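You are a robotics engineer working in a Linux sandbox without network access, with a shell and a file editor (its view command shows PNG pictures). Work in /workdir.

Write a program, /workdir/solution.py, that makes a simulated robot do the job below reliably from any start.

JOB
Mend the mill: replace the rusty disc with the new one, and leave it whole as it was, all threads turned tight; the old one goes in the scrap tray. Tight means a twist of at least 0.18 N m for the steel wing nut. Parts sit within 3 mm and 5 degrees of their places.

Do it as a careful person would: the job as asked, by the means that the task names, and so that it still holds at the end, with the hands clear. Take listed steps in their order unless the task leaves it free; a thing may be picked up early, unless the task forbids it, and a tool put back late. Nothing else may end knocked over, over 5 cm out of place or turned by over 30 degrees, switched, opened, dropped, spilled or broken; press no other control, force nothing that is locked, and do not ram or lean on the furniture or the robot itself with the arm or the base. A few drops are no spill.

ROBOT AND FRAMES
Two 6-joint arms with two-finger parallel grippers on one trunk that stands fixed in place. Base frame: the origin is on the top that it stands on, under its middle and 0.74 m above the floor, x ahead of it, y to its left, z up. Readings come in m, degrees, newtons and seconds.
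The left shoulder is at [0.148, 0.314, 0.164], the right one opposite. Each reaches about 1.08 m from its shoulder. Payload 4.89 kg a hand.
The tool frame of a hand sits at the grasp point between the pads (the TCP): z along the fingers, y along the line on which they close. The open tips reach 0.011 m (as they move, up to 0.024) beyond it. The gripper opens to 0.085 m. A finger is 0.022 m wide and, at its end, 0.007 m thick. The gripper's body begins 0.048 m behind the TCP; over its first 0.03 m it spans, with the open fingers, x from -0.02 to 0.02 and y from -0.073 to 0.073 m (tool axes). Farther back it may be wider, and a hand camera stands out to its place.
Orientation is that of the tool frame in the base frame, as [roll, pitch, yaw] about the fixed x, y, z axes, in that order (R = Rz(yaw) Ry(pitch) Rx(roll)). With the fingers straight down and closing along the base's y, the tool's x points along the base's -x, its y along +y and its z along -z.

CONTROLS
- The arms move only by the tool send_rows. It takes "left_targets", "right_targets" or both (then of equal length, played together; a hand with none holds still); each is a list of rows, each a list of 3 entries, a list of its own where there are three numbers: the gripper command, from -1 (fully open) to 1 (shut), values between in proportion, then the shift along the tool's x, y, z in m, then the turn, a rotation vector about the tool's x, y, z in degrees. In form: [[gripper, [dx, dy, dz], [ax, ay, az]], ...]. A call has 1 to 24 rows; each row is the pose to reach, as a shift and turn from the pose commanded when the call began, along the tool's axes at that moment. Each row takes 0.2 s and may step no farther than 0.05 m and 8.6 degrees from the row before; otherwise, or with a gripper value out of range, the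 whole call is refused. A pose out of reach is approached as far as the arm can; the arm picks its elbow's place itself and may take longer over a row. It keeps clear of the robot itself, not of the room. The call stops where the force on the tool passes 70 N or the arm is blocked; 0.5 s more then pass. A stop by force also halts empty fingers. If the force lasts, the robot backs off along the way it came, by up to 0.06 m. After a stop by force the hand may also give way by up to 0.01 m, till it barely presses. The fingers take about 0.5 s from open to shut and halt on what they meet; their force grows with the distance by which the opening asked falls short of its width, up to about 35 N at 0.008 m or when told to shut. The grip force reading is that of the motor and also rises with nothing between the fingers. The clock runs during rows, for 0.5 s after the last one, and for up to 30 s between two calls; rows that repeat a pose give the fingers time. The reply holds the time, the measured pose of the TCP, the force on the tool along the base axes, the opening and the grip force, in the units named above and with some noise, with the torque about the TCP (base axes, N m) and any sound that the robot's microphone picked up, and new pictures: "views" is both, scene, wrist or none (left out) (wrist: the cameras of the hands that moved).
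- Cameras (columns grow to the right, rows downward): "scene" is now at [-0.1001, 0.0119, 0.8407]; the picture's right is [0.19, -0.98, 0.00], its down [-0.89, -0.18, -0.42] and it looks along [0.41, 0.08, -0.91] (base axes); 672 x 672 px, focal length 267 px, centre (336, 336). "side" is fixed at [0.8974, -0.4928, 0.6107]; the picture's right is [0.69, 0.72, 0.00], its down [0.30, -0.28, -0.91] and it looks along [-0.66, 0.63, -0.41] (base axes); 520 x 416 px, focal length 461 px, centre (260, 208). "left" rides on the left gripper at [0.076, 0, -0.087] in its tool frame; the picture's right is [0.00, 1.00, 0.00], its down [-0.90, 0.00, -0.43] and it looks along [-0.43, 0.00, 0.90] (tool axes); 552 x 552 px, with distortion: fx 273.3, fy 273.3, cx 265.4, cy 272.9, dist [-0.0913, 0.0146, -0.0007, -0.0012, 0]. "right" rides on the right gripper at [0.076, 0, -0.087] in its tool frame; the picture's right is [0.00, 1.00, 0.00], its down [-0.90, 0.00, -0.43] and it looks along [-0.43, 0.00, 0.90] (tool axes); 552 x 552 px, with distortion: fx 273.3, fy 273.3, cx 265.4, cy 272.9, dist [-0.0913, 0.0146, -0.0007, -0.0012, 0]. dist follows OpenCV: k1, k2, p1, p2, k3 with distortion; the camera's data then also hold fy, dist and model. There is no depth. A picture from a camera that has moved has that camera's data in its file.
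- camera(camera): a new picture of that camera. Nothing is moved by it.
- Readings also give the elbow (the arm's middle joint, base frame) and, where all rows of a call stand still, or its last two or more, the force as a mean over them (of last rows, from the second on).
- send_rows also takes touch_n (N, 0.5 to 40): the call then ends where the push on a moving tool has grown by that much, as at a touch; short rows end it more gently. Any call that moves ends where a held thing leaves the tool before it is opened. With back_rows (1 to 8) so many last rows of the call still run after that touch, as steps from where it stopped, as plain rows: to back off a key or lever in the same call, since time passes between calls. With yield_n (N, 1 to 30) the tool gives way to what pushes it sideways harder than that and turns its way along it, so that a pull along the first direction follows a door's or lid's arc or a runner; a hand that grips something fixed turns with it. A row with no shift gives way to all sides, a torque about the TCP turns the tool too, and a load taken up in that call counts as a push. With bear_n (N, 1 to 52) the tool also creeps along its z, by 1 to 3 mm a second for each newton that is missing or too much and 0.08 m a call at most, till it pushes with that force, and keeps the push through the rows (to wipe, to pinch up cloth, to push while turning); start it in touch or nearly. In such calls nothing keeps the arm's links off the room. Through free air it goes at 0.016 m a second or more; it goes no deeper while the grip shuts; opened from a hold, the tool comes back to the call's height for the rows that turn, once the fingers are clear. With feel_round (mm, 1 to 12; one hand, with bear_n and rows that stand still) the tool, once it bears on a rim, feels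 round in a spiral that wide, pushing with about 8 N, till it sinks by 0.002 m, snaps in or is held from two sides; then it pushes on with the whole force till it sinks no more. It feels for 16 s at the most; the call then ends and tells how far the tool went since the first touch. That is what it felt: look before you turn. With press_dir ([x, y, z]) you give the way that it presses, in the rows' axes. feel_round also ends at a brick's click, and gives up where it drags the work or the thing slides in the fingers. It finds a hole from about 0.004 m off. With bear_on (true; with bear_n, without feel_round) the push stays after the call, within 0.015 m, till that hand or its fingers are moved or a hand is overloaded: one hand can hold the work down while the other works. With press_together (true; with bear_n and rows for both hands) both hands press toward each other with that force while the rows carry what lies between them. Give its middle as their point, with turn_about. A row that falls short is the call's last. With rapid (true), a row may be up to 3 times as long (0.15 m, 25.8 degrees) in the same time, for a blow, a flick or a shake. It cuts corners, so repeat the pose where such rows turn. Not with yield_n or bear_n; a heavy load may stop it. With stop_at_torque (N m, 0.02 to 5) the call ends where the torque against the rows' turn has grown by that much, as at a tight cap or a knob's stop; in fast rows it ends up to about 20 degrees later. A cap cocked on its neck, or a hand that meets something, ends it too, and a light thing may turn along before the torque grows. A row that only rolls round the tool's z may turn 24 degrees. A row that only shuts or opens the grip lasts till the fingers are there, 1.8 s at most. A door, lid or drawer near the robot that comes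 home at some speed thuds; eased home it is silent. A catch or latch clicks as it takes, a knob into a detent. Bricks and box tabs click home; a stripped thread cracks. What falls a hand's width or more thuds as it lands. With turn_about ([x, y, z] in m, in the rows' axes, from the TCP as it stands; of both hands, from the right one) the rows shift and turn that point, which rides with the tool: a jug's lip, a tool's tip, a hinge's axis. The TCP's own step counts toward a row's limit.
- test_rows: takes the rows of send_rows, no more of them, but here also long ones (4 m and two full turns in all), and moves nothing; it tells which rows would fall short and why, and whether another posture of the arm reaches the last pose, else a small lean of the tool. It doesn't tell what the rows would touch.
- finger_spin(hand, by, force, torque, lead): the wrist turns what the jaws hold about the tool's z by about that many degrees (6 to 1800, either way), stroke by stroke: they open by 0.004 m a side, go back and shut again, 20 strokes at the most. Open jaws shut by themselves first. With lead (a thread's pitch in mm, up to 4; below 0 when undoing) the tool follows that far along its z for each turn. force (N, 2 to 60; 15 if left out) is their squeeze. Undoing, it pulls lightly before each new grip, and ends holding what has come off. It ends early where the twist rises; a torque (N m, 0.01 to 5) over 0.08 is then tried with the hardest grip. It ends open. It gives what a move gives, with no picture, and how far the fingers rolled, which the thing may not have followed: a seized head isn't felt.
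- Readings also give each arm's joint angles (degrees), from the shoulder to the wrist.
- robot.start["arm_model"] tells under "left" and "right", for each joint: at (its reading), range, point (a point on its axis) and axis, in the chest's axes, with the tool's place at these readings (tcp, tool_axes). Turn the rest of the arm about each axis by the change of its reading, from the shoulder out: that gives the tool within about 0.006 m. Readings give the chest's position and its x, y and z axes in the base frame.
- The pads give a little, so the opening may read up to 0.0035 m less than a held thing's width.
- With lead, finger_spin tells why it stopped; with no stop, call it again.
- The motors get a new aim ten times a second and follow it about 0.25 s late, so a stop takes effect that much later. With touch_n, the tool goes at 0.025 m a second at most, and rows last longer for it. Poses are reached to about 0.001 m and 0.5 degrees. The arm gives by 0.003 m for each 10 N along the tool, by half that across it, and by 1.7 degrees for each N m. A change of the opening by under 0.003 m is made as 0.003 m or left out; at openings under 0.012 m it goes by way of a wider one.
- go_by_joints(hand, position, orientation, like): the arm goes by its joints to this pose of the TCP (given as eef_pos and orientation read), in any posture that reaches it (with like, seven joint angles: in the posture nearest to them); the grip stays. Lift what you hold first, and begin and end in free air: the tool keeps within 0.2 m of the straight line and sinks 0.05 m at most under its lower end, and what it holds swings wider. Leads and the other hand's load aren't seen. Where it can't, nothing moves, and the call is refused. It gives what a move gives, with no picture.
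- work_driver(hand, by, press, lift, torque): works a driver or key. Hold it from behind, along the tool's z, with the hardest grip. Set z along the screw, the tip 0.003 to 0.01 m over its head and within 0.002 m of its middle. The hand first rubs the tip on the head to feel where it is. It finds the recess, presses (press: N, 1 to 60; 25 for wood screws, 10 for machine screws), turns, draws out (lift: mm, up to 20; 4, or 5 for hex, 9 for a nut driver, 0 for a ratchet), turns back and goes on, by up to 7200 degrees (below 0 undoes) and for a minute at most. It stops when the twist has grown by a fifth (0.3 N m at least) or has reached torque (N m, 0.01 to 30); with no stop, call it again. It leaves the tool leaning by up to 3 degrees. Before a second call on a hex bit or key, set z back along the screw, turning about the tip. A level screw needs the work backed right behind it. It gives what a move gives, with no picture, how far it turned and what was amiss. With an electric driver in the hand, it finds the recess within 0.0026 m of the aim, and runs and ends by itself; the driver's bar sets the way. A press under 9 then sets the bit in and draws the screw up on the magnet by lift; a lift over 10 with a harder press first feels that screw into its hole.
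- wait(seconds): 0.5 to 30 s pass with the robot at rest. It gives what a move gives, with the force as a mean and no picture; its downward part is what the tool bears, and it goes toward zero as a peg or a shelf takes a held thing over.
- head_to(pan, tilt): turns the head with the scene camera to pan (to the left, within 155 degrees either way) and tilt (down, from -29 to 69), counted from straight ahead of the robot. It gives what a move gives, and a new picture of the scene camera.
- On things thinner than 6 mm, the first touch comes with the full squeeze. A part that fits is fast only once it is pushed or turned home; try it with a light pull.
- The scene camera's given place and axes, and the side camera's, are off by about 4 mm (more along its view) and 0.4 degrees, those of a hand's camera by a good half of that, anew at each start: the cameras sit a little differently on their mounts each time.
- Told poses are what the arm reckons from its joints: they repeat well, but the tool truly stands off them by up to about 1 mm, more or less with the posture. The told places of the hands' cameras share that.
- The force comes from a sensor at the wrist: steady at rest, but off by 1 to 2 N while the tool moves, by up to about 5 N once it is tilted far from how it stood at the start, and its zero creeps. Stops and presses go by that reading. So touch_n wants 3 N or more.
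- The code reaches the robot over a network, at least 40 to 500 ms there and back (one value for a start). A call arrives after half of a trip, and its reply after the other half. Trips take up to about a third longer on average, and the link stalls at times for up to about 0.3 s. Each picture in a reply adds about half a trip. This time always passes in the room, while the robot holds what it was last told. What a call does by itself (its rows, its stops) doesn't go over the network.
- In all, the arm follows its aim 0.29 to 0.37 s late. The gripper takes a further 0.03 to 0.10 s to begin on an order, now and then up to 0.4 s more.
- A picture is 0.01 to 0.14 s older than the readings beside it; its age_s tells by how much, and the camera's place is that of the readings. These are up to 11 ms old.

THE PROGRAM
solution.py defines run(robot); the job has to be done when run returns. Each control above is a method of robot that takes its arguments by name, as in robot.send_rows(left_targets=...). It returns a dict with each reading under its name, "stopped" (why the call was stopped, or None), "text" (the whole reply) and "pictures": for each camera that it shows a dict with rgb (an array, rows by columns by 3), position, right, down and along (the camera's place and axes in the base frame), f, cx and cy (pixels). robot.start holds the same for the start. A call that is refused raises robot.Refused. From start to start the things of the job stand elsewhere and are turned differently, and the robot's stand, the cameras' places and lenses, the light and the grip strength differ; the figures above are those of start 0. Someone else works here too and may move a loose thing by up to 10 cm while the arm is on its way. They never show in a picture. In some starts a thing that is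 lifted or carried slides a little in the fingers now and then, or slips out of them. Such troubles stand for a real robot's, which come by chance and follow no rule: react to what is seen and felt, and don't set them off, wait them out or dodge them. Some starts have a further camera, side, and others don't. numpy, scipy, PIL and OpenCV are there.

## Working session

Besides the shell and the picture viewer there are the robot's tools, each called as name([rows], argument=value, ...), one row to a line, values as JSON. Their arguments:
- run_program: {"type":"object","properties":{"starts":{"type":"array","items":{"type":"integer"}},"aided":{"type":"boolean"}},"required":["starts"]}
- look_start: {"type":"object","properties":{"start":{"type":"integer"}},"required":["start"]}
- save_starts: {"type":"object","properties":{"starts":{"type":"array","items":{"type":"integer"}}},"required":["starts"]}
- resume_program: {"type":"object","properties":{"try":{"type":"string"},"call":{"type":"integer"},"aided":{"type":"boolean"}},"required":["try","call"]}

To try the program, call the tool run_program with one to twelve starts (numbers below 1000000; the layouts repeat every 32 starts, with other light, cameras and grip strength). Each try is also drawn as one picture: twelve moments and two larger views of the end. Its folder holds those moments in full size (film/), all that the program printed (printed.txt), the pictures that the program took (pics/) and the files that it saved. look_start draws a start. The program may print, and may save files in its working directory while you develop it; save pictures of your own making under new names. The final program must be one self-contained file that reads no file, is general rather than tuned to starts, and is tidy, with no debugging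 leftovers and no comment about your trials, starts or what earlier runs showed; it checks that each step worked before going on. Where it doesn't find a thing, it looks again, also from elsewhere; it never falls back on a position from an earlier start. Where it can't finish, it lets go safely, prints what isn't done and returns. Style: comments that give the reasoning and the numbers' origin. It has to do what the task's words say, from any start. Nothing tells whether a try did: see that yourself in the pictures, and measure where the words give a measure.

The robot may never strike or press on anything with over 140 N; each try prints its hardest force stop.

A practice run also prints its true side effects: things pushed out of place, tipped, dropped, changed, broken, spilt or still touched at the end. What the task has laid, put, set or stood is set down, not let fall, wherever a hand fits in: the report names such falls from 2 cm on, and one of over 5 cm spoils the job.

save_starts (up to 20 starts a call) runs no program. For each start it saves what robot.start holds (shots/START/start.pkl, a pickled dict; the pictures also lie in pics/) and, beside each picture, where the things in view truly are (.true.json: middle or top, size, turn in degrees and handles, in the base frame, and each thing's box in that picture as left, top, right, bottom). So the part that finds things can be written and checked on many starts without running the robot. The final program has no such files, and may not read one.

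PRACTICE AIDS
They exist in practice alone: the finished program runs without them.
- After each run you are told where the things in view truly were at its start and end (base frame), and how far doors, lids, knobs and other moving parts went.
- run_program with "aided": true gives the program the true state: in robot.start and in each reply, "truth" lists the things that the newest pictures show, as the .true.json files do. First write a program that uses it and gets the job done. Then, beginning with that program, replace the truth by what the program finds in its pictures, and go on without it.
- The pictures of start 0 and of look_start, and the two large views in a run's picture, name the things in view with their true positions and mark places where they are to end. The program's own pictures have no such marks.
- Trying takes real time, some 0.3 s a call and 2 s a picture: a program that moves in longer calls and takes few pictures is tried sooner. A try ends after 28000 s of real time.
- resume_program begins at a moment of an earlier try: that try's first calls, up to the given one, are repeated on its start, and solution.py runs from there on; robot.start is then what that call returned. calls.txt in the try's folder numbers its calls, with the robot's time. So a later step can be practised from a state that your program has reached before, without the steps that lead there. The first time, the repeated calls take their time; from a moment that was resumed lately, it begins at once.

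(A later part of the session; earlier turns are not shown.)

```bash
cd /workdir; cat src/1_base.py src/2_arm.py
```

```text
from collections import namedtuple
from contextlib import suppress
from functools import partial, reduce
from itertools import chain, product

import cv2
import numpy as np
from scipy import ndimage
from scipy.spatial import ConvexHull
from scipy.spatial.transform import Rotation

# Lengths are in metres and angles in degrees; a pose is a 4 x 4 matrix.
MM = 0.001
X, Y, Z = np.eye(3)


class Trouble(Exception):
    """A step went wrong; the text says how. A new look and a new try may mend it."""


class NoRoom(Trouble):
    """No pose or way keeps clear of everything. Nothing has moved."""


class Slip(Trouble):
    """What was held has left the fingers, or its place between them."""


# ---------------------------------------------------------------- geometry

def norm(v):
    return np.sqrt(np.einsum("...i,...i->...", v, v))


def unit(v):
    v = np.asarray(v, float)
    return v / np.maximum(norm(v), 1e-12)[..., None]


def pose(place=(0, 0, 0), axes=np.eye(3)):
    result = np.eye(4)
    result[:3, :3], result[:3, 3] = axes, place
    return result


def shift(x=0.0, y=0.0, z=0.0):
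    return pose((x, y, z))


def turn(axis, angle):
    return pose(axes=Rotation.from_rotvec(unit(axis) * np.radians(angle)).as_matrix())


def aimed(place, z, x):
    """The pose whose z is given and whose x is as near as can be to the one given."""
    z = unit(z)
    x = unit(x - z * np.dot(x, z))
    return pose(place, np.column_stack([x, np.cross(z, x), z]))


def inverse(a):
    return np.linalg.inv(a)


def carry(a, points):
    """Points given in the frame of pose a, in the frame that a is given in."""
    return np.asarray(points, float) @ a[:3, :3].T + a[:3, 3]


def twist(a):
    """The rotation vector of a pose, or of each of many."""
    return np.degrees(Rotation.from_matrix(a[..., :3, :3]).as_rotvec())


def straight(a, b, step, angle=8.0):
    """Evenly spaced poses on the straight way from a (left out) to b."""
    move, spin = b[:3, 3] - a[:3, 3], twist(inverse(a) @ b)
    count = int(max(1, np.ceil(norm(move) / step), np.ceil(norm(spin) / angle)))
    return [pose(move * t) @ a @ turn(spin, norm(spin) * t) for t in np.arange(1, count + 1) / count]


# A solid is a function that gives the signed distance of points from it.

def capsule(a, b, radius):
    a, way = np.asarray(a, float), np.subtract(b, a)

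    def distance(points):
        off = points - a
        part = np.clip(off @ way / max(way @ way, 1e-12), 0, 1)
        return norm(off - part[..., None] * way) - radius
    return distance


def outside(*beyond):
    """Distance from a body, given how far points lie beyond each of its square-set faces."""
    return np.sqrt(sum(np.maximum(b, 0) ** 2 for b in beyond)) + np.minimum(reduce(np.maximum, beyond), 0)


def cylinder(a, b, radius):
    middle, axis, half = np.add(a, b) / 2, unit(np.subtract(b, a)), norm(np.subtract(b, a)) / 2

    def distance(points):
        off = points - middle
        along = off @ axis
        return outside(np.abs(along) - half, norm(off - along[..., None] * axis) - radius)
    return distance


def box(frame, low, high):
    back, middle, half = inverse(frame), np.add(low, high) / 2, np.subtract(high, low) / 2

    def distance(points):
        return outside(*np.moveaxis(np.abs(carry(back, points) - middle) - half, -1, 0))
    return distance


# ---------------------------------------------------------------- the robot's shape

FULL_WIDTH = 0.085
# The hand camera in the tool frame (data sheet): x is the picture's right, z the view.
CAMERA = aimed((0.076, 0, -0.087), (-0.43, 0, 0.903), Y)
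# The controller refuses poses that bring the arm near the rest of the robot or near its own
# limbs; by the post it treats the gripper like a rod 0.1 m thick (all probed with test_rows).
BODY_GAP, OWN_GAP = 0.005, 0.025
GUARD = np.array([(0, 0, z, 0.049) for z in (-0.06, -0.085, -0.11)])


def tip_reach(width):
    """How far the finger tips stand beyond the TCP: they swing on a parallelogram."""
    return np.interp(width, (0, 0.026, 0.043, 0.064, 0.085), (0.0242, 0.0242, 0.0223, 0.0181, 0.0111))


def gripper_balls(width):
    """Balls (x, y, z, radius in the tool frame) that fill the fingers, links, palm, plug and camera.

    The outline is that of the data sheet, refined with side views of one hand from the other.
    """
    half, tip = width / 2 / MM, tip_reach(width) / MM
    joint, knee = np.array([half + 19, tip - 52]), np.array([53 + half * 0.24, -62 - half * 0.4])
    balls = [(0, 0, -68, 20), (0, 0, -95, 24), (0, 0, -122, 38), (0, 0, -145, 38), (58, 0, -113, 14), (-36, 0, -99, 16)]
    for side in (-1, 1):
        balls += [(83, side * 6, -101, 19), (0, side * 26, -80, 20), *((-46, side * 8, z, 10) for z in (-93, -112))]
        for x in (-1, 1):
            balls += [(x * 7, side * (half + 3.5), tip - 4, 4.5)]
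            balls += [(x * 4.5, side * (half + 6.5), tip - back, 7) for back in (13, 24, 35)]
            balls += [(x * 8, side * y, z, 12) for y, z in (joint, (joint + knee) / 2, knee, (50, -88))]
    return np.array(balls) * MM


def post_solids():
    """The camera post, which is part of the robot: foot, plate, leaning pole and head."""
    return [cylinder((0, 0, 0), (0, 0, 0.08), 0.05),
            box(pose(), (-0.115, -0.026, 0.08), (0.075, 0.026, 0.10)),
            capsule((0, 0, 0.10), (-0.16, 0, 0.772), 0.015),
            capsule((-0.15, 0, 0.84), (-0.12, 0, 0.84), 0.12)]


def beads(a, b, radius):
    """A row of balls that stands in for a capsule."""
    return np.linspace([*a, radius], [*b, radius], int(2 + 2 * norm(np.subtract(b, a)) / radius))


def post_balls():
    """The post as it hides things from a camera."""
    return np.vstack([beads((0, 0, 0.01), (0, 0, 0.05), 0.055), beads((0, 0, 0.10), (-0.16, 0, 0.772), 0.021),
                      *(beads((-0.11, y, 0.09), (0.064, y, 0.09), 0.016) for y in (-0.015, 0.015))])


class Arm:
    """Kinematics of one arm, for many postures at once.

    Both are the same six-joint arm with three parallel axes, the left one mirrored. Only
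    the posture of the start is used (arm ahead, elbow up, wrist not flipped), so that every
    way can be sent as plain rows.
    """

    def __init__(self, start, name):
        model = start["arm_model"][name]
        real = [0, 1, 3, 4, 5, 6]                      # the third entry is no joint
        at = np.array(model["point"])[real] + start["chest position"]
        across = np.array(model["axis"][1])
        self.mirror = np.array([1.0, -np.sign(at[0, 1]), 1.0])
        self.shoulder = at[0]
        self.upper, self.fore = (norm(v - across * (v @ across)) for v in (at[2] - at[1], at[3] - at[2]))
        self.aside = abs((at[4] - at[0]) @ across)
        self.wrist = norm(at[5] - at[4]) / np.sqrt(2)  # the last point lies as far along the tool
        self.tool = norm(np.add(model["tcp"], start["chest position"]) - at[5]) + self.wrist
        self.limits = np.array(model["range"])[real] + [2, -2]
        self.limits[4] = 14, 166                       # away from the wrist's dead points
        self.limits[2] = 15, 157.5                     # the elbow neither stretched nor folded shut

    def chain(self, joints):
        """Elbow, the three wrist points, the parallel axes' direction and the tool's pose."""
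        q = np.radians(np.atleast_2d(joints)).T[..., None]
        ahead, across = np.cos(q[0]) * X + np.sin(q[0]) * Y, np.cos(q[0]) * Y - np.sin(q[0]) * X

        def leaning(angle):
            return np.sin(angle) * ahead + np.cos(angle) * Z
        link = leaning(q[1] + q[2] - q[3] + np.pi / 2)
        z = np.cos(q[4]) * across + np.sin(q[4]) * leaning(q[1] + q[2] - q[3] + np.pi)
        x = -np.cos(q[5]) * link - np.sin(q[5]) * np.cross(z, link)
        elbow = self.upper * leaning(q[1])
        first = elbow + self.fore * leaning(q[1] + q[2])
        second = first + self.aside * across
        third = second + self.wrist * link
        points = [self.shoulder + p * self.mirror for p in (elbow, first, second, third, third + self.tool * z)]
        x, z = x * self.mirror, z * self.mirror
        tool = np.tile(np.eye(4), (len(x), 1, 1))
        tool[:, :3] = np.stack([x, np.cross(z, x), z, points[4]], -1)
        return points[:4], across * self.mirror, tool

    def tools(self, joints):
        return self.chain(joints)[2]

    def solve(self, poses):
        """Joint angles for tool poses; NaN where there are none within the limits."""
        poses = np.asarray(poses).reshape(-1, 4, 4)
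        x, z = poses[:, :3, 0] * self.mirror, poses[:, :3, 2] * self.mirror
        third = (poses[:, :3, 3] - self.shoulder) * self.mirror - self.tool * z
        with np.errstate(invalid="ignore", divide="ignore"):
            q0 = np.arctan2(third[:, 1], third[:, 0]) - np.arcsin(self.aside / norm(third[:, :2]))
            ahead = np.column_stack([np.cos(q0), np.sin(q0), 0 * q0])
            across = np.cross(Z, ahead)
            link = unit(np.cross(z, across))
            second = third - self.wrist * link
            out, up = (second * ahead).sum(1), second[:, 2]
            q2 = np.arccos((out ** 2 + up ** 2 - self.upper ** 2 - self.fore ** 2) / (2 * self.upper * self.fore))
            q1 = np.arctan2(out, up) - np.arctan2(self.fore * np.sin(q2), self.upper + self.fore * np.cos(q2))
            q3 = q1 + q2 + np.pi / 2 - np.arctan2((link * ahead).sum(1), link[:, 2])
            q4 = np.arccos((z * across).sum(1))
            q5 = np.arctan2(-(x * np.cross(z, link)).sum(1), -(x * link).sum(1))
            middle = self.limits.mean(1)
            joints = (np.degrees(np.column_stack([q0, q1, q2, q3, q4, q5])) - middle + 180) % 360 - 180 + middle
            joints[~((joints >= self.limits[:, 0]) & (joints <= self.limits[:, 1])).all(1)] = np.nan
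        return joints

    def limbs(self, joints):
        """Capsules (end, end, radius) round the arm's housings and tubes, shoulder first."""
        (elbow, first, second, third), across, tool = self.chain(joints)
        link, z = unit(third - second), tool[:, :3, 2]
        return [(self.shoulder + 0.04 * across, self.shoulder + 0.155 * across, 0.063),
                (self.shoulder + 0.138 * across, elbow + 0.138 * across, 0.052),
                (elbow + 0.01 * across, elbow + 0.155 * across, 0.063),
                (elbow + 0.007 * across, first + 0.007 * across, 0.042),
                (first - 0.015 * across, second, 0.042),
                (second - 0.02 * link, third, 0.042),
                (third - 0.02 * z, third + 0.085 * z, 0.041)], tool

    def foot(self):
        return capsule(self.shoulder * (1, 1, 0), self.shoulder + 0.01 * Z, 0.07)

    def solids(self, joints, width):
        """The whole arm as an obstacle for the other one."""
        limbs, tool = self.limbs(joints)
        hand = [(carry(tool[0], (0, -0.045, -0.07)), carry(tool[0], (0, 0.045, -0.07)), 0.04),
                (carry(tool[0], (0, 0, -0.13)), carry(tool[0], (0.083, 0, -0.101)), 0.035),
                (carry(tool[0], (0, -width / 2, 0)), carry(tool[0], (0, width / 2, 0)), 0.03)]
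        return [self.foot()] + [capsule(a[0], b[0], r) for a, b, r in limbs] + [capsule(*c) for c in hand]

    def balls(self, joints, width):
        """The whole arm as it hides things from a camera; that camera's own case is left out."""
        limbs, tool = self.limbs(joints)
        hand = gripper_balls(width)
        hand = hand[hand[:, 0] < 0.05]
        return np.vstack([beads(self.shoulder * (1, 1, 0), self.shoulder + 0.04 * Z, 0.08),
                          *(beads(a[0], b[0], radius + 0.006) for a, b, radius in limbs),
                          np.column_stack([carry(tool[0], hand[:, :3]), hand[:, 3] + 0.002])])

    def room(self, joints, balls, body, things):
        """The least gap round the arm in each posture; -1 for postures that don't exist.

        balls ride on the tool, body holds the solids of the rest of the robot and things
        those of the room.
        """
        joints = np.atleast_2d(joints)
        gap, real = np.full(len(joints), -1.0), ~np.isnan(joints[:, 0])
        if not real.any():
            return gap
        limbs, tool = self.limbs(joints[real])
        points, radii = [], []
        for (a, b, radius), count in zip(limbs, (3, 11, 4, 11, 5, 5, 5)):
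            points.append(a[:, None] + (b - a)[:, None] * np.linspace(0, 1, count)[:, None])
            radii += [radius] * count
        balls = np.vstack([GUARD, balls])
        points.append(np.einsum("nij,kj->nki", tool[:, :3, :3], balls[:, :3]) + tool[:, None, :3, 3])
        hand = len(radii)
        wrist, guard = hand - 15, slice(hand, hand + len(GUARD))
        points, radii = np.concatenate(points, 1), np.r_[radii, balls[:, 3]]
        to_body, to_things = radii.copy(), radii.copy()
        to_body[:guard.stop] += BODY_GAP
        to_things[guard] = 0
        to_things[wrist - 11:wrist] += 0.02            # the forearm's housings bulge beyond its tube
        gaps = [(solid(points) - to_body).min(1) for solid in body]
        gaps += [(solid(points) - to_things).min(1) for solid in things]
        # Against its own limbs: wrist and hand can meet foot and upper arm, the hand the forearm too.
        own = [(self.foot()(points[:, wrist:]) - to_things[wrist:]).min(1)]
        for (a, b, radius), begin in zip(limbs, (wrist, wrist, hand, hand)):
            off, way = points[:, begin:] - a[:, None], (b - a)[:, None]
            part = np.clip((off * way).sum(2) / (way * way).sum(2), 0, 1)
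            own.append((norm(off - part[..., None] * way) - to_things[begin:]).min(1) - radius)
        gaps.append(3 * (np.min(own, 0) - OWN_GAP))    # OWN_GAP is a berth already: little more is wanted
        gap[real] = np.min(gaps, 0)
        return gap


# How far (m) the hand can move for a degree of each joint, roughly: for spacing the checks.
SWEEP = np.radians([0.6, 0.7, 0.55, 0.3, 0.26, 0.1])


def between(a, b, step=0.012):
    """Postures from a (left out) to b."""
    count = int(max(1, np.ceil(norm((b - a) * SWEEP) / step)))
    return a + (b - a) * (np.arange(1, count + 1) / count)[:, None]


def through(corners):
    return np.vstack([corners[:1]] + [between(a, b) for a, b in zip(corners, corners[1:])])


def grow_trees(start, goal, blocked, limits, random):
    """Some free way: two trees of straight joint moves are grown towards each other."""
    def grow(tree, towards):
        index = int(np.argmin(norm((np.array([joints for joints, _ in tree]) - towards) * SWEEP)))
        way = between(tree[index][0], towards)
        bad = blocked(way)
        reach = int(np.argmax(bad)) - 2 if bad.any() else len(way)
        if reach > 0:
            tree.append((way[reach - 1], index))
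        return reach > 0, not bad.any()

    def branch(tree):
        way, index = [], len(tree) - 1
        while index is not None:
            joints, index = tree[index]
            way.append(joints)
        return way

    trees = [(start, None)], [(goal, None)]
    for count in range(300):
        one, other = trees[count % 2], trees[1 - count % 2]
        sample = start + (goal - start) * random.random() + random.normal(size=6) * (10 + count / 6)
        if grow(one, np.clip(sample, *limits.T))[0] and grow(other, one[-1][0])[1]:
            return through(branch(trees[0])[::-1] + branch(trees[1])[1:])
    return None


def plan(arm, start, goal, room, seed=0, toll=None):
    """A list of postures from start to goal that keeps clear, or None.

    First tried are ways that rise at both ends and pass the pole on the arm's own side, then a
    search; at last the corners are cut. With a toll (a weight for each place of the TCP) the way
    is also bent towards where that is low. A wide berth is preferred, but near the ends no more
    is asked than the ends themselves have.
    """
    ends = np.array([start, goal])
    at_ends, random = room(ends) - 0.002, np.random.default_rng(seed)

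    def blocked(way):
        near = at_ends + 0.15 * np.maximum(norm((way[:, None] - ends) * SWEEP) - 0.04, 0)
        return room(way) < np.minimum(berth, near.min(1))

    def length(way, weighted=bool(toll)):
        steps = norm(np.diff(way, axis=0) * SWEEP)
        if weighted:
            places = arm.tools(way)[:, :3, 3]
            steps = (steps / 2 + norm(np.diff(places, axis=0))) * toll((places[1:] + places[:-1]) / 2)
        return steps.sum()

    def leave(tool, height, aside, level):
        """Postures that take the tool up, before the pole, over to the arm's own side of it and down to a level."""
        side, poses = np.sign(arm.shoulder[1]), [shift(z=max(height - tool[2, 3], 0.01)) @ tool]
        if aside and side * tool[1, 3] < 0.05:
            poses.append(shift(x=max(0.1 - tool[0, 3], 0)) @ poses[-1])
            poses.append(shift(y=side * 0.08 - tool[1, 3]) @ poses[-1])
        if aside and side * tool[1, 3] < aside:
            poses.append(shift(y=side * aside - poses[-1][1, 3]) @ poses[-1])
        if level:
            poses.append(shift(z=level - poses[-1][2, 3]) @ poses[-1])
        return [joints for joints in arm.solve(poses) if not np.isnan(joints[0])]

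    def improved(way, rounds, bend):
        for _ in range(rounds):
            i, j = np.sort(random.choice(len(way), 2, replace=False))
            corners = way[[i, j]]
            if bend and random.random() < 0.8:
                middle, size = arm.tools((way[(i + j) // 2] + corners.mean(0)) / 2)[0], length(corners, False)
                middle = pose((random.normal(size=3) - Z) * 0.12 * size) @ middle @ turn(random.normal(size=3), 30 * size)
                middle = arm.solve(middle)[0]
                corners = corners if np.isnan(middle[0]) else np.insert(corners, 1, middle, 0)
            cut = through(corners)
            if length(cut) < 0.98 * length(way[i:j + 1]) and not blocked(cut).any():
                way = np.vstack([way[:i], cut, way[j + 1:]])
        return way

    hows = list(product((0.12, 0.2, 0.28, 0.36, 0.45), (0, 0.14, 0.24), (0, 0.06, 0.09) if toll else [0]))
    ups, downs = ([leave(tool, *how) for how in hows] for tool in arm.tools(ends))
    pairs = [*zip(ups, downs), *product(ups, [downs[0], []]), *product([ups[0], []], downs)] if toll else zip(ups, downs)
    plain = [through(ends)] + [through([start, *up, *down[::-1], goal]) for up, down in pairs]
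    if toll:
        plain.sort(key=lambda way: length(way[::4]))
    found, berths = [], (0.018, 0.011) if toll else (0.03, 0.018)
    for count, (berth, search) in enumerate([*product(berths, [seed]), (0.018, True), (0.008, seed), (0.008, True)]):
        if count > bool(toll) and any(length(way, False) < 1.6 * length(ends, False) + 0.6 for way, _ in found):
            break
        if search:
            way = grow_trees(start, goal, blocked, arm.limits, random)
        else:
            way = next((way for way in plain if not any(blocked(way[::step]).any() for step in (6, 1))), None)
        if way is not None:
            found.append((improved(way, 60 * (length(way, False) > 1.01 * length(ends, False)), False), berth))
    if not found:
        return None
    way, berth = min(found, key=lambda entry: length(entry[0]) * (1 - 10 * entry[1]))
    return improved(way, 400, True) if toll else way
```

```bash
cd /workdir; cat src/3_hand.py src/5_world.py
```

```text
# ---------------------------------------------------------------- moving a hand

def thinned(poses, count):
    """At most so many of the poses, the last one among them."""
    return [poses[index] for index in np.unique(np.linspace(len(poses) - 1, 0, count).round().astype(int))]


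class Link:
    """The robot, with its newest readings and the solids that stand round it."""

    def __init__(self, robot):
        self.robot, self.latest = robot, robot.start
        self.things = {}                               # name -> solids, to keep clear of
        self.shapes = {}                               # name -> shape and frame, for what pictures show
        self.over_bench = None                         # the space above the bench, as a solid
        self.random = np.random.default_rng(0)
        self.doubt = 0.0                               # how much chance enters into choices, so that a new try differs
        self.hands = {name: Hand(self, name) for name in ("left", "right")}

    def call(self, control, **arguments):
        try:
            reply = getattr(self.robot, control)(**arguments)
        except self.robot.Refused as refusal:
            raise Trouble(f"the robot refused a move ({refusal})") from None
        self.latest = {**self.latest, **reply}         # a picture comes without readings
        return reply

    def record(self, name, shape, frame, solids):
        self.things[name], self.shapes[name] = solids, (shape, frame)

    def forget(self, name):
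        self.things.pop(name, None)
        self.shapes.pop(name, None)

    def frame(self, name):
        return self.shapes[name][1]

    def solids(self, without=()):
        return [solid for name, solids in self.things.items() if name not in without for solid in solids]

    def elbow_room(self, points, without=()):
        """How far the places on the bench below some points are from all that stands on it."""
        solids = self.solids(("room", *without)) + post_solids() + [hand.arm.foot() for hand in self.hands.values()]
        return np.min([solid(points * (1, 1, 0) + 0.02 * Z) for solid in solids], 0)

    def peril(self, points):
        """How bad it is to carry a part at some points: if it slips, it skips by a third of its fall."""
        height = np.maximum(points[:, 2], 0.02)
        free = np.minimum(self.elbow_room(points) - 0.04, -self.over_bench(points) - 0.01)
        return 1 + 25 * height + 5 * np.exp(-np.maximum(free, 0) / (0.3 * height))


class Hand:
    """One arm with its gripper and camera."""

    def __init__(self, link, name):
        self.link, self.name, self.arm = link, name, Arm(link.latest, name)
        self.aim = self.pose                           # the pose commanded last; rows count from it
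        self.opening = FULL_WIDTH                      # the width commanded last
        self.load = None                               # balls round what it holds, in the tool frame
        self.mount_error = np.eye(4)                   # how the camera sits off its told place

    def reading(self, name):
        return np.array(self.link.latest[f"{self.name}_{name}"], float)

    @property
    def pose(self):
        return pose(self.reading("eef_pos"),
                    Rotation.from_euler("xyz", self.reading("orientation"), degrees=True).as_matrix())

    @property
    def joints(self):
        return np.delete(self.reading("joint angles"), 2)

    @property
    def width(self):
        return float(self.reading("width"))

    @property
    def other(self):
        return next(hand for hand in self.link.hands.values() if hand is not self)

    @property
    def solids(self):
        return self.arm.solids(self.joints, self.width)

    def room(self, width=None, load=None, without=()):
        """A function that gives the gap round this arm for postures, as things stand now."""
        balls = gripper_balls(self.width if width is None else width)
        body, things = post_solids() + self.other.solids, self.link.solids(without)
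        if load is None:
            return lambda joints: self.arm.room(joints, balls, body, things)
        # A load is kept over the bench, where it can be found again if it slips.
        return lambda joints: np.fmin(self.arm.room(joints, np.vstack([balls, load]), body, things),
                                      -self.link.over_bench(self.arm.tools(joints)[:, :3, 3]) - 0.02)

    def gaps(self, ways, width, without=()):
        """The least gap round the arm along each of some ways (equally long lists of poses).

        width is the fingers' opening: one for all poses of a way, or one for each.
        """
        if not len(ways):
            return np.zeros(0)
        joints = self.arm.solve(ways).reshape(len(ways), -1, 6)
        # A joint that would have to unwind by a full turn on the way rules that way out.
        gaps = np.where((np.abs(np.diff(joints, axis=1)) > 90).any((1, 2)), -1.0, 1.0)
        for step, opening in enumerate(np.broadcast_to(width, joints.shape[1])):
            left = gaps > 0
            gaps[left] = np.minimum(gaps[left], self.room(opening, without=without)(joints[left, step]))
        return gaps

    def choices(self, options, way, cost, width, without=(), enough=0.012, least=0, low=False):
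        """The options whose ways are clear, by most room (up to enough) less their cost (in m).

        On a low way the bench is always near the finger tips, so there it counts for less.
        """
        ways = np.array([way(*option) for option in options])
        gaps = self.gaps(ways, width, without)
        clear = np.flatnonzero(gaps > least)
        if low:
            gaps[clear] = np.minimum(4 * gaps[clear], self.gaps(ways[clear], width, ("room", *without)))
        merit = np.minimum(gaps, enough) + self.link.doubt * self.link.random.random(len(gaps))
        for index in sorted(clear, key=lambda index: cost(*options[index]) - merit[index])[:25]:
            poses = ways[index]
            # Ask the controller too, for a way 2 mm nearer to the pole than is planned.
            nearer = [pose(2 * MM * unit(((-0.04, 0, 0) - carry(p, -0.09 * Z)) * (1, 1, 0))) @ p for p in poses]
            lead = self.route(nearer[0], self.room(without=self.link.things))
            if lead is not None and self.allows(thinned(lead, 12) + thinned(nearer, 12)):
                yield options[index]

    def best(self, options, way, cost, purpose, **what):
        for option in self.choices(options, way, cost, **what):
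            return option
        raise NoRoom(f"there is no room to {purpose}")

    def rows(self, poses):
        rows, grip, last = [], 1 - 2 * self.opening / FULL_WIDTH, np.zeros(3)
        for step in inverse(self.aim) @ np.array(poses):
            spin = twist(step)                         # past half a turn it has to go on, not flip over
            last = min((spin + whole * unit(spin) for whole in (0, -360, 360)), key=lambda v: norm(v - last))
            rows.append([grip, step[:3, 3].tolist(), last.tolist()])
        return {f"{self.name}_targets": rows}

    def allows(self, poses):
        """Whether the controller, which has a check of its own, would play these poses."""
        try:
            return "fall short" not in self.link.robot.test_rows(**self.rows(thinned(poses, 24)))["text"]
        except self.link.robot.Refused:
            return False

    def send(self, poses, **options):
        """Play the poses as rows. Tells whether a stop that was asked for ended them early."""
        for first in range(0, len(poses), 24):
            part = poses[first:first + 24]
            reply = self.link.call("send_rows", **self.rows(part), **options)
            why = reply["stopped"] or ("a pose was out of reach" if "out of reach" in reply["text"] else "")
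            if "row's line" in why:                    # a touch leaves the aim on the way
                way = [p for a, b in zip([self.aim] + part, part) for p in straight(a, b, 0.2 * MM)]
                self.aim = min(way, key=lambda p, at=self.pose: norm(p[:3, 3] - at[:3, 3]))
            else:
                self.aim = self.pose if why or "bear_n" in options else part[-1]
            if self.load is not None and ("left the tool" in why or self.width < 2 * MM):
                self.check_load()
            if any(word in why for word in ("its limit", "blocked", "out of reach")):
                raise Trouble(why)
            if why:
                return True
        return False

    def check_load(self):
        """The load has moved in the fingers: shut them to feel whether it is gone."""
        load, self.load = self.load, None
        self.grip(0)
        if self.width < 2 * MM:
            raise Slip("a part slipped out of the fingers")
        self.load = load
        raise Slip("a part shifted in the fingers")

    def line(self, goal, step=0.015, **options):
        return self.send(straight(self.aim, goal, step), **options)

    def move(self, by, step=0.015, **options):
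        return self.line(pose(by) @ self.aim, step, **options)

    def grip(self, width):
        self.opening = width
        self.send([self.aim])

    def route(self, goal, room, *how):
        """Rows along a planned way to a pose, or None."""
        start, end = self.arm.solve([self.aim, goal])
        way = plan(self.arm, self.joints if np.isnan(start[0]) else start, end, room, *how) if room(end)[0] > 0 else None
        if way is None:
            return None
        # The arm lags and so cuts corners: rows are no longer than the gap round it allows.
        way = np.vstack([between(a, b, 2 * MM) for a, b in zip(way, way[1:])])
        tools, stride = self.arm.tools(way), np.clip(room(way), 0.015, 0.042)
        poses, last = [self.aim], way[0]
        for joints, tool, most in zip(way, tools, stride):
            step = inverse(poses[-1]) @ tool
            if (norm(step[:3, 3]) > most or norm(twist(step)) > 7.0
                    or norm((joints - last) * SWEEP) > 1.5 * most):
                poses.append(tool)
                last = joints
        return poses[1:] + straight(poses[-1], goal, 0.045, 8.4)

    def travel(self, goal, opening=None):
        """Go to a pose through free air; the fingers may change meanwhile."""
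        if opening is not None:
            self.opening = opening
        room = self.room(max(self.width, self.opening), self.load)
        for seed in range(4):
            poses = self.route(goal, room, seed, None if self.load is None else self.link.peril)
            if poses is not None and self.allows(poses):
                self.send(poses)
                return self.settle()
        raise NoRoom(f"no free way was found for the {self.name} arm")

    def settle(self):
        """In free air, take out what the tool is off its aim, so that errors don't add up."""
        goal, off = self.aim, inverse(self.aim) @ self.pose
        if norm(off[:3, 3]) > 0.8 * MM or norm(twist(off)) > 0.5:
            self.aim = self.pose
            self.line(goal)

    def force(self, goal):
        """Go to a pose close by and give the force on the tool there, as a mean over 0.6 s."""
        self.send([goal] * 4)
        return self.reading("wrist_force")


# ---------------------------------------------------------------- the mill and its parts
# Sizes were measured in close pictures; shapes and rods are given in mm. The mill's frame lies on
# the shaft, in the plane where the nuts seat: x up, z out of the mill. A part's frame lies in its
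# flat face, z along its bore; a nut's wings spread along x.

SHAFT_HEIGHT = 0.125
STUD = 0.060                  # the two studs lie this far to either side of the shaft
THREAD = 0.006                # a nut is free after six turns of 1 mm
NUT_OFF = 0.016               # and 3 mm clear of its stud's tip when it is this far out
DISC_HOME = -0.053            # where the disc's face lies when it is home
# The disc leaves the shaft after 31 mm. With the yoke 37 mm back it can be lifted out between
# the sleeves with 3 mm to spare on both sides, and the yoke still hangs on the studs.
DISC_OUT, YOKE_OUT = 0.034, 0.037
DISC_THICK = 0.0085           # of its plate
HOPPER_BACK, HOPPER_TOP = 144.5, 116.5
TRAY_SIZE, TRAY_FLOOR, TRAY_WALL = np.array([0.144, 0.124]), 0.004, 0.030
# The mill is bolted halfway along its bench and faces the front edge, which is about this far off.
BENCH_DEPTH, BENCH_HALF, MILL_INSET = 0.7, 0.6, 0.17


def disc_pieces(z=0):
    at = shift(z=z)
    return lathe((0, 30), (0.7, 42), (4.5, 42), (8.5, 38), at=at), lathe((8.5, 13.2), (42, 13.2), at=at)


def wing(side):
    edge = [(6.5, 1.5), (10.5, 2), (15.5, 7), (17.8, 12), (17.8, 17), (14.3, 20), (11, 19.5), (8.2, 15), (5.5, 9)]
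    return [(side * x, y, z) for x, z in edge for y in (-1.9, 1.9)]


BODY_PIECES = [lathe((-89, 31), (-69, 42), (-54, 42)), lathe((-180, 30), (-89, 30)),
               lathe((40, 23), (80, 50), (HOPPER_TOP, 54), at=shift(z=-HOPPER_BACK) @ turn(Y, 90)),
               block((-6.5, 6.5), (-60, 60), (-70.5, -61)),
               *(lathe((-74, 10.2), (-59.5, 10.2), at=shift(y=y)) for y in (-60, 60))]
YOKE_PIECES = [block((-7, 7), (-60, 60), (-8, -0.5)), lathe((-9, 12), (4.7, 12)), lathe((4.7, 2.7), (16.2, 2.7)),
               lathe((16.2, 12), (25.5, 12)), *(lathe((-59.5, 8.3), (0.2, 8.3), at=shift(y=y)) for y in (-60, 60))]
STAND_PIECES = [block((-125, -115), (-42, 42), (-176, -72)), block((-125, 0), (-24, 24), (-146, -96)),
                block((-110, 15), (-12, 12), (-214, -180)), lathe((-304, 16), (-204, 16), at=shift(x=-95))]
WHOLE_MILL = Shape(*BODY_PIECES, *YOKE_PIECES, *disc_pieces(DISC_HOME / MM))
BARE_MILL, YOKE = Shape(*BODY_PIECES, *STAND_PIECES), Shape(*YOKE_PIECES)
HOPPER_RIM = Shape(lathe((-0.5, 53), (0, 53)))
BENCH = Shape(block((-BENCH_DEPTH / MM, 0), (-BENCH_HALF / MM, BENCH_HALF / MM), (-0.5, 0)))


def mill_pose(x, y, heading):
    return aimed((x, y, SHAFT_HEIGHT), turn(Z, heading)[:3, 0], Z)


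def rods(frame, *rows):
    """Cylinders from rows of (end, end, radius)."""
    return [cylinder(*carry(frame, np.array([a, b]) * MM), radius * MM) for a, b, radius in rows]


def mill_solids(mill):
    return rods(mill,
                ((80, 0, -144), (117, 0, -144), 55), ((55, 0, -144), (80, 0, -144), 50),    # hopper
                ((30, 0, -144), (55, 0, -144), 36),
                ((0, 0, -210), (0, 0, -79), 32), ((0, 0, -84), (0, 0, -53), 45),            # body, bell
                ((0, -62, -66), (0, 62, -66), 12),                                          # lugs
                ((-125, 0, -121), (0, 0, -121), 26), ((-125, 0, -124), (-110, 0, -124), 64),  # stand
                ((-105, 0, -204), (0, 0, -204), 14), ((-95, 0, -302), (-95, 0, -204), 17))  # crank


def yoke_solids(mill, slide):
    yoke = mill @ shift(z=slide)
    sleeves = [((0, v, -59), (0, v, 0), 8) for v in (-60, 60)]
    bar = box(yoke, np.array([-7, -60, -8]) * MM, np.array([7, 60, 0]) * MM)
    return rods(yoke, *sleeves, ((0, 0, -11), (0, 0, 26), 12)) + [bar]


def stud_solids(mill):
    return rods(mill, *(((0, v, -59), (0, v, 13), 2.5) for v in (-60, 60)))


def tray_solids(tray):
    """Its four walls, thickened by what its place may be off."""
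    walls = []
    for axis, side in product((0, 1), (-1, 1)):
        low, high = np.r_[-TRAY_SIZE / 2 - 0.006, 0], np.r_[TRAY_SIZE / 2 + 0.006, TRAY_WALL + 0.002]
        low[axis], high[axis] = np.sort(side * (TRAY_SIZE[axis] / 2 + np.array([-0.003, 0.006])))
        walls.append(box(tray, low, high))
    return walls


def bench_solids(bench, side):
    """The bench (its frame: on the front edge, x outward) and the room round it.

    Walls are assumed right behind it and beside the end where the idle arm stands. On the
    working arm's side (the sign of y) the shoulder overhangs the end, so only low things can be there.
    """
    def beyond(xs, near, top):
        ys = np.sort([side * near, side * 2 * np.sign(near)])
        return box(bench, (xs[0], ys[0], -1), (xs[1], ys[1], top))
    return [box(bench, (-BENCH_DEPTH, -BENCH_HALF, -0.12), (0, BENCH_HALF, 0)),
            box(bench, (-1, -2, -1), (-BENCH_DEPTH - 0.01, 2, 2)), beyond((-1, 2), -BENCH_HALF - 0.035, 2),
            beyond((-1, 0), BENCH_HALF, 0.06), beyond((-1, 0), BENCH_HALF + 0.2, 0.3),
            beyond((-1, -0.35), BENCH_HALF, 0.3)]


def ring(radius, height, size, count):
    angles = np.arange(count) * 2 * np.pi / count
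    return [(radius * np.cos(a), radius * np.sin(a), height, size) for a in angles]


def side_hold(tilt, height, depth):
    """The tool in a part's frame: coming from +x, tilted from the bore's axis by so much, with
    the camera towards the part's face and the finger tips reaching past the axis by depth."""
    lean = turn(Y, tilt)[:3, :3]
    along = -lean[:, 2]
    return aimed(Z * height + along * (depth - tip_reach(0)), along, lean[:, 0])


class Kind:
    """A kind of loose thing: its shape, and the ways it can rest with its middle over the origin.

    It looks the same after turning by its period; proven is a credit (see there) that look-alikes don't reach.
    """

    def __init__(self, shape, radius, solids, period, proven, tumbles=()):
        self.shape, self.radius, self.solids, self.period, self.proven = shape, radius * MM, solids, period, proven
        step = min(15, 360 // radius)                  # degrees; its rim moves by 6 mm for each
        frames = [turn(Z, yaw) for yaw in range(0, period, step)]
        frames += [turn(Z, yaw) @ tumble for tumble in tumbles for yaw in range(0, 360, step)]
        self.rests = [inverse(self.ground(frame)) @ frame for frame in frames]

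    def ground(self, frame):
        """The place that it rests on, under its middle."""
        return pose((*carry(frame, self.shape.middle)[:2], carry(frame, self.shape.ends)[..., 2].min()))

    def record(self, link, name, frame):
        link.record(name, self.shape, frame, self.solids(frame))


class Part(Kind):
    """A kind of thing that the fingers take.

    steps (from, to, radius) and balls stand in for it at rest and in the hand. For the side hold,
    the pads' middle is pad_height over its face, they open so wide and shut on about the gauge.
    """

    def __init__(self, shape, steps, period, proven, tumbles, balls, gauge, pad_height, opening):
        super().__init__(shape, steps[0][2], lambda frame: rods(frame, *[((0, 0, a), (0, 0, b), r) for a, b, r in steps]),
                         period, proven, tumbles)
        self.balls, self.turns = np.array(balls) * MM, [turn(Z, yaw) for yaw in range(0, 360, max(period, 15))]
        self.gauge, self.pad_height, self.opening = gauge * MM, pad_height * MM, opening * MM

    def load(self, hold):
        """Its balls in the frame of a tool that holds it so."""
        return np.column_stack([carry(inverse(hold), self.balls[:, :3]), self.balls[:, 3]])

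    def tipped(self, hold, angle):
        """Its frame when it is tipped on its edge so that the tool stands steeper by an angle."""
        frame = turn(np.cross(Z, hold[:3, 2]), angle)
        return shift(z=-self.ground(frame)[2, 3]) @ frame


TRAY = Kind(Shape(*(block(*sides, (0, 30)) for s in (-1, 1)
                    for sides in (((s * 72, s * 75), (-59, 59)), ((-69, 69), (s * 62, s * 65))))),
            radius=90, solids=tray_solids, period=180, proven=0.2)
# A nut is pinched flat by both wings, above its hub. Fallen over, it rests on its hub's rim and
# both wings, or on its hub's side and one wing; rarely it stays upside down or on a wing's end.
# The two thin pieces draw the ends of its bore.
NUT = Part(Shape(lathe((0, 7.3), (9.5, 6.7)), wing(-1), wing(1), *(lathe((z - 0.3, 3.2), (z + 0.3, 3.2)) for z in (0, 9.5))),
           steps=[(0, 20, 18)], period=180, proven=0.15,
           tumbles=[turn(X, 117), *(turn(X, 90) @ turn(Z, roll) for roll in (-17, 17)), turn(X, 180), turn(Y, 121)],
           balls=[(0, 0, 7, 7), (10, 0, 13, 7), (-10, 0, 13, 7)], gauge=4.5, pad_height=24, opening=32)
# A disc is pinched by its hub; fallen over, it rests on its rim and the hub's end.
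DISC = Part(Shape(*disc_pieces(), lathe((41.5, 6.3), (42.3, 6.3))),
            steps=[(0, 10, 42), (10, 42, 14)], period=1, proven=0.3, tumbles=[turn(Y, 129), turn(Y, 180)],
            balls=ring(37, 5, 5.5, 20) + ring(22, 6, 6, 8) + [(0, 0, 29, 14)], gauge=27.5, pad_height=26.5, opening=40)


def low_hold(tilt):
    """The tool tilted so much, with the pads' lowest corner 2.5 mm over the ground."""
    return side_hold(tilt, 0.0025 + 0.011 * np.sin(np.radians(tilt)), 0)


def upright(frame):
    return frame[2, 2] > 0.99


# Holds with their costs; the fingers' opening, what they then shut on, and how far they sink first.
Pinches = namedtuple("Pinches", "holds opening gauge sink")


def pinches(kind, frame):
    """Ways to pick up a part that rests on the bench: those that hold it in a known attitude,
    so that it can be stood anywhere, and rough ones that only serve to shift it."""
    def both_ways(holds):
        """With the camera on either side. The steeper the tool stands, the better."""
        return [(hold @ turn(Z, flip), cost + 0.012 * (1 + (frame @ hold)[2, 2]))
                for hold, cost in holds if (frame @ hold)[2, 2] < -0.25 for flip in (0, 180)]

    def low(point, heading, tilt):
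        """A low hold with the pads' lowest corner by a point of the part."""
        ground = pose((*carry(frame, point)[:2], kind.ground(frame)[2, 3]))
        return inverse(frame) @ ground @ turn(Z, heading) @ shift(x=-0.007 * (tilt > 0)) @ low_hold(tilt)

    if kind is DISC:
        hub = Pinches(both_ways((spin @ side_hold(tilt, 0.03, depth), -0.3 * depth) for spin in kind.turns
                                for tilt in (0, 15, 30, 45, 60, 72) for depth in (0.014, 0.008)), 0.05, kind.gauge, 0)
        rim = Pinches(both_ways((spin @ aimed((0.03 + tip_reach(0), 0, 0.0045), -X, Y), 0) for spin in kind.turns), 0.03, None, 0)
        return hub, hub if upright(frame) else rim
    # Only from wing tip to wing tip: jaws that shut along a nut's bore lever it against the bench.
    across = np.degrees(np.arctan2(*(frame[1::-1, 1] if upright(frame) else frame[1::-1, 2])))
    rough = Pinches(both_ways((low(0.013 * Z, across + side + off, tilt), 2e-4 * abs(off)) for side in (0, 180)
                              for off in (0, -15, 15) for tilt in (0, 15, 30, 45, 60, 70)), 0.05, 0.0345, 0.004)
    if upright(frame):                                 # flat by the wings, the tips just clear of the hub
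        return Pinches(both_ways((spin @ shift(x=0.0065) @ side_hold(tilt, 0.0115, 0) @ shift(x=-0.003), 0)
                                 for spin in kind.turns for tilt in range(0, 46, 15)), 0.03, None, 0), rough
    if abs(frame[2, 1]) < 0.5:                         # it stands on its wings' edges and has to fall over first
        return [rough._replace(holds=[])] * 2
    # The more the tool leans away from a lying nut's face, the steeper it stands when the nut is stood up.
    return Pinches(both_ways((low(0.0145 * Z, across, tilt), -2.5e-4 * tilt) for tilt in range(15, 66, 10)), 0.05, 0.0345, 0.004), rough
```

```bash
cd /workdir; sed -n 1,300p src/7_job.py
```

```text
# ---------------------------------------------------------------- handling parts

LIFT = 0.01                   # a part is raised this far before it is drawn away
PAD_CORNERS = [(x, 0, tip_reach(0.035)) for x in (-0.011, 0.011)]


def backed(tool, by=0.04):
    return tool @ shift(z=-by)


def raised(tool, by):
    return shift(z=by) @ tool


def pinch_way(tool):
    return [backed(tool), tool, backed(raised(tool, LIFT), 0.02)]


class Handler:
    """Takes parts, sets them down, and gets them back when they have slipped or been moved."""

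    def __init__(self, robot):
        self.link = Link(robot)
        self.eyes = Eyes(self.link)
        self.holds = {}                                # part -> its side hold, in which it goes on and off the mill
        self.held = None                               # name, kind and hold of what was pinched last

    @property
    def hand(self):
        return self.eyes.hand

    def reach(self, tool, opening, name, by=0.04):
        """Bring the open fingers round something, along their length."""
        hand = self.hand
        hand.travel(backed(tool, by), opening)
        if hand.line(tool, 0.01, touch_n=8):
            hand.line(backed(tool, by))
            raise Trouble(f"the fingers met something on their way to the {name}")

    def clasp(self, name, gauge):
        """Shut the fingers on something that thick (None: any), and let the arm follow it sideways."""
        hand, opening = self.hand, self.hand.opening
        try:
            hand.grip(0)
            if hand.width < 2.5 * MM or (gauge and abs(hand.width - gauge) > 0.002 + gauge / 10):
                raise Trouble(f"the fingers missed the {name}")
        except Trouble:
            self.let_go(opening)
            raise
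        hand.line(hand.aim @ shift(y=(inverse(hand.aim) @ hand.pose)[1, 3]))

    def let_go(self, opening):
        self.held = self.hand.load = None
        self.hand.grip(opening)
        self.hand.line(backed(self.hand.aim))

    def take(self, name, kind, frame, hold, opening, gauge, sink=0):
        self.reach(frame @ hold, opening, name)
        if sink:
            self.hand.move(-sink * Z)
        self.clasp(name, gauge)
        self.held, self.hand.load = (name, kind, hold), kind.load(hold)

    def pick_up(self, name, *how):
        self.take(name, *how)
        self.link.forget(name)
        self.hand.move(LIFT * Z, 0.005)

    def place(self, name):
        return (self.link.frame(name) if name in self.link.shapes else self.hand.pose)[:3, 3]

    def spots(self, name, insets, berth):
        """Frames on the bare bench, x towards its front edge, each with the room round it.

        The one where the part is now has had its chance.
        """
        frames = np.array([self.eyes.bench @ shift(-inset, along, 0) for inset in insets for along in np.arange(-0.5, 0.51, 0.02)])
        gaps = self.link.elbow_room(frames[:, :3, 3], [name])
        return [(frame, gap) for frame, gap in zip(frames, gaps)
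                if gap > berth and not self.eyes.in_tray(frame[:3, 3]) and norm(frame[:3, 3] - self.place(name)) > 0.018]

    def edge_goals(self, name, kind):
        """Pairs of frame and cost where a part can stand to be taken in its side hold.

        In that hold the camera is below the bench's top, so it has to hang beyond the edge, which
        allows 90 mm at most. Spots are filled from the robot's middle outwards.
        """
        frames = [spot @ turn(Z, yaw) for spot, _ in self.spots(name, (0.09, 0.075, 0.06), kind.radius + 0.025)
                  for yaw in (0, -15, 15, -30, 30)]
        gaps = self.hand.gaps([self.side_way(name, frame) for frame in frames], kind.opening, [name])
        goals = [(frame, 0.03 * abs(frame[1, 3]) + 0.1 * (inverse(self.eyes.bench) @ frame)[0, 3] - min(gap, 0.012))
                 for frame, gap in zip(frames, gaps) if gap > 0.003]
        return sorted(goals, key=lambda goal: goal[1])[:60]

    def open_goals(self, name, kind, attitude=np.eye(4)):
        """The same for spots with room all round, where a part is turned any way about the upright."""
        attitude = inverse(kind.ground(attitude)) @ attitude
        spots = [(spot, 0.03 * norm(spot[:3, 3] - self.place(name)) + 0.02 * abs(spot[1, 3]) - 0.2 * min(gap, 0.12))
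                 for spot, gap in self.spots(name, (0.08, 0.14, 0.2, 0.26, 0.32), kind.radius + 0.03)[::2]]
        return [(spot @ turn(Z, yaw) @ attitude, cost)
                for spot, cost in sorted(spots, key=lambda spot: spot[1])[:30] for yaw in range(0, 360, 30)]

    def handy(self, name, goals, pinch):
        """Those of some goals where the part could be taken by several of some pinches."""
        holds = [hold for hold, _ in sorted(pinch.holds, key=lambda entry: entry[1])[:12]]
        gaps = self.hand.gaps([pinch_way(goal @ hold) for goal, _ in goals for hold in holds], pinch.opening, [name])
        counts = (gaps.reshape(len(goals), len(holds)) > 0).sum(1)
        return [(goal, cost - 0.001 * count) for (goal, cost), count in zip(goals, counts) if count > 1]

    def side_way(self, name, frame):
        tool = frame @ self.holds[name]
        return [backed(tool), tool, raised(tool, 0.03)]

    def landing(self, name, kind, hold, opening, goals, tips=(0, 10, 20, 30)):
        """The best of some goals for a part held so: its frame, the tool's pose and the opening.

        Where the hand can't get low enough, the part is set on its edge and settles by itself. A
        pad's corner may be the first to touch, if by no more than 3 mm.
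        """
        tools = {tip: kind.tipped(hold, tip) @ hold for tip in tips}
        drops = {tip: max(-carry(tool, PAD_CORNERS)[:, 2].min(), 0) for tip, tool in tools.items()}

        def way(frame, tip, _):
            tool = raised(frame @ tools[tip], drops[tip] + 0.002)
            return [raised(tool, 0.033), tool, backed(tool)]
        frame, tip, _ = self.hand.best([(frame, tip, cost) for frame, cost in goals for tip in tips if drops[tip] < 0.003],
                                       way, lambda frame, tip, cost: cost + 0.0006 * tip + 3 * drops[tip],
                                       f"set down the {name}", width=opening, without=[name], low=True)
        return frame, raised(frame @ tools[tip], drops[tip]), opening

    def first_landing(self, name, kind, hold, opening, goals):
        """A landing at one of some goals, or else on the open bench: standing, or as the hand has it now."""
        with suppress(NoRoom):
            return self.landing(name, kind, hold, opening, goals)
        with suppress(NoRoom):
            return self.landing(name, kind, hold, opening, self.open_goals(name, kind))
        return self.landing(name, kind, hold, opening, self.open_goals(name, kind, self.hand.pose @ inverse(hold)), [0])

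    def set_down(self, frame, tool, opening):
        """Carry what is held to a landing and lower it until it is felt to stand."""
        hand, (name, kind, _) = self.hand, self.held
        hand.travel(raised(tool, 0.035))
        felt = hand.line(raised(tool, 0.006), 3 * MM, touch_n=5) or hand.line(raised(tool, -0.02), 0.8 * MM, touch_n=3.5)
        if not felt or hand.pose[2, 3] > tool[2, 3] + 0.02:
            hand.line(raised(tool, 0.035))
            raise Trouble(f"the {name} wasn't felt to stand")
        kind.record(self.link, name, frame)
        self.let_go(opening)

    def transfer(self, name, kind, goals):
        """Move a part from where it rests to one of some goals.

        If no pinch serves for that, the part is brought a step nearer: stood up on the open bench,
        shifted there as it lies, or at least dragged.
        """
        hand, frame = self.hand, self.link.frame(name)
        exact, rough = pinches(kind, frame)

        def plans():
            yield exact, [(goal @ spin, cost) for goal, cost in goals for spin in kind.turns]
            yield exact, self.open_goals(name, kind)
            shifted = self.open_goals(name, kind, frame)
            yield rough, self.handy(name, shifted, exact), [0]
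            yield rough, shifted, [0]
        for pinch, *where in plans():
            for hold, _ in hand.choices(pinch.holds, lambda hold, _: pinch_way(frame @ hold), lambda _, cost: cost,
                                        pinch.opening, [name], low=True):
                try:
                    landing = self.landing(name, kind, hold, pinch.opening, *where)
                except NoRoom:
                    continue
                self.pick_up(name, kind, frame, hold, pinch.opening, pinch.gauge, pinch.sink)
                hand.line(backed(hand.aim, 0.02))
                return self.set_down(*landing)
        try:
            self.drag(hand, name, kind)
        except NoRoom:                                 # as round the arm's own foot, where only the other one reaches
            self.eyes.park(hand, hand.arm.shoulder - frame[:3, 3])
            try:
                self.drag(hand.other, name, kind)
            finally:
                self.eyes.park(hand.other)

    def drag(self, hand, name, kind):
        """Draw a part towards the open bench with shut fingers pressed on it. One that stands on edge falls over."""
        frame = self.link.frame(name)
        ground = kind.ground(frame)
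        top = raised(ground, np.ptp(carry(frame, kind.shape.ends)[..., 2]) - 0.005)

        def room(pull):
            places = ground[:3, 3] + np.outer((0.5, 1), pull)
            return np.minimum(np.minimum(self.link.elbow_room(places, [name]), -self.link.over_bench(places)), 0.12).mean()

        def way(tool, pull, _):
            return [backed(raised(tool, 0.012), 0.02), tool, pose(pull) @ tool, backed(pose(pull) @ raised(tool, 0.012), 0.02)]
        pulls = sorted((turn(Z, heading)[:3, 0] * 0.06 for heading in range(0, 360, 30)), key=lambda pull: -room(pull))[:4]
        how = hand.best([(top @ turn(Z, heading) @ low_hold(tilt) @ turn(Z, flip), pull, 5e-5 * tilt - 0.3 * room(pull))
                         for pull in pulls for heading in range(0, 360, 30) for tilt in (0, 20, 40, 55, 70) for flip in (0, 180)],
                        way, lambda tool, pull, cost: cost, f"get at the {name}", width=0, without=[name], low=True)
        hand.grip(0)
        hand.travel(way(*how)[0])
        hand.line(raised(how[0], 0.012), touch_n=5)
        hand.line(raised(how[0], ground[2, 3] - top[2, 3]), MM, touch_n=5)
        kind.record(self.link, name, pose(how[1]) @ frame)
        hand.move(how[1], 4 * MM, touch_n=15)
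        hand.line(backed(raised(hand.aim, 0.012), 0.02))

    def ready(self, name, kind):
        """See to it that a part stands where its side hold can take it; gives its frame for that."""
        for _ in range(6):
            frame = self.eyes.find(name, kind)
            for frame, in self.hand.choices([(frame @ spin,) for spin in kind.turns if upright(frame)],
                                            lambda frame: self.side_way(name, frame), lambda frame: 0,
                                            kind.opening, [name], least=0.002):
                return frame
            self.transfer(name, kind, self.edge_goals(name, kind))
        raise Trouble(f"the {name} can't be stood ready")

    def free_hand(self):
        """After trouble, set down what is still held, or note where it slipped."""
        if self.held is None:
            return
        name, kind, hold = self.held
        if self.hand.load is not None:
            self.link.forget(name)
            opening = max(kind.opening, self.hand.width + 0.012)
            return self.set_down(*self.first_landing(name, kind, hold, opening, self.edge_goals(name, kind)))
        self.held = None
        if name not in self.link.shapes:
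            kind.record(self.link, name, pose((self.hand.pose @ inverse(hold))[:3, 3] * (1, 1, 0)))


# ---------------------------------------------------------------- the job
# The camera post stands right before the mill, so no hand can face a nut squarely. A hand
# from above turns it like a pawl instead: one open finger pushes the upper wing over, the other
# pushes it down and round, half a turn for each loop. The points (mm from the stud: the second
# finger's inner face across, the tips up) come from a plane contact model and leave 3 mm of
# play all round; the third number is how far from upright the wing has been pushed by then.
PAWL_WIDTH, WING_HEIGHT = 0.034, 0.0215                # the pads' middle is so far out that they clear the hub
STROKES = ([(-10.5, -14, -25), (-15, 0, -25), (-18, 5, -25), (-21, 9, -25), (-25, 10, -20),
            (-33, 12, 15), (-42, 10, 48), (-48, 7, 68), (-50, 8, 70)],
           [(-46, 11, 70), (-28, 13.5, 70), (-10, 14.5, 70), (-7, 11, 70), (-11, 2, 92),
            (-10.5, -10, 140), (-9, -17, 155)])
FIRST_FREE = (3, 2)           # the point of each stroke that can be reached straight from above
# Open fingers give too much for the last degrees, so shut ones do those: from the side or from
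# above, as the wings stand. Their pushing edge goes round the stud at 12.5 mm. Each entry gives the
# wing's angle that suits best, where that edge is from the fingers' middle, and its points.
POKES = ((10, -6.5, [(17.5, 5, -45), (10, 10.5, -25), (0, 12.5, 9), (-6.3, 10.8, 39), (-10.8, 6.3, 69), (-11.7, 4.3, 79)]),
         (85, 6.5, [(-7.5, 19, 30), (-10, 6, 75), (-11.5, 0, 96), (-10.8, -6.3, 129), (-8, -10, 150)]))
TIGHT = 0.30                  # N m: well over the 0.18 asked, as the reading is good to 0.05
NUTS = {"first nut": 1, "second nut": -1}              # and the side of the shaft that each is on


def finely(rows, angles):
    """The TCP's places along some rows, 0.3 mm apart, and an angle for each."""
    places = np.array(rows)[:, :3, 3]
    lengths = np.r_[0, np.cumsum(norm(np.diff(places, axis=0)))]
    marks = np.arange(0, lengths[-1], 0.3 * MM)
    return np.column_stack([np.interp(marks, lengths, values) for values in places.T]), np.interp(marks, lengths, angles)


class Job(Handler):
    def __init__(self, robot):
        super().__init__(robot)
        self.seats = {}                                # part -> its frame on the mill in the side hold
        self.slide = 0.0                               # how far the yoke is out
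        self.last_sleeve = 0

    def on_mill(self, side, out, lean=0):
        return self.eyes.mill @ shift(0, side * STUD, out) @ turn(Z, lean)

    @property
    def outward(self):
        return self.eyes.mill[:3, 2]

    def lean_of(self, name):
        return twist(inverse(self.eyes.mill) @ self.seats[name])[2]

    # ---- getting ready

    def prepare(self):
        """Find everything, and make sure before a nut is touched that all parts can be handled."""
        self.eyes.survey()
        for name, side in NUTS.items():
            NUT.record(self.link, name, self.on_mill(side, 0))
        self.eyes.find("tray", TRAY)
        self.eyes.find("new disc", DISC)
        for name, side in NUTS.items():
            self.choose_hold(name, NUT, side, THREAD, product((75, 79, 83), range(-45, 46, 5), (0.017, 0.012, 0.007)), [name])
        self.link.things["open yoke"] = yoke_solids(self.eyes.mill, YOKE_OUT)
        try:
            self.choose_hold("new disc", DISC, 0, DISC_HOME, product(range(66, 79, 2), range(-24, 25, 4), (0.013, 0.009)),
                             ["rusty disc", "yoke", *NUTS])
        finally:
            self.link.forget("open yoke")
        self.holds["rusty disc"], self.seats["rusty disc"] = self.holds["new disc"], self.seats["new disc"]

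    def way_off(self, kind, tool):
        """From a part's seat to where it is off its stud or shaft, and from there into the open."""
        off = pose(self.outward * (DISC_OUT if kind is DISC else NUT_OFF - THREAD)) @ tool
```

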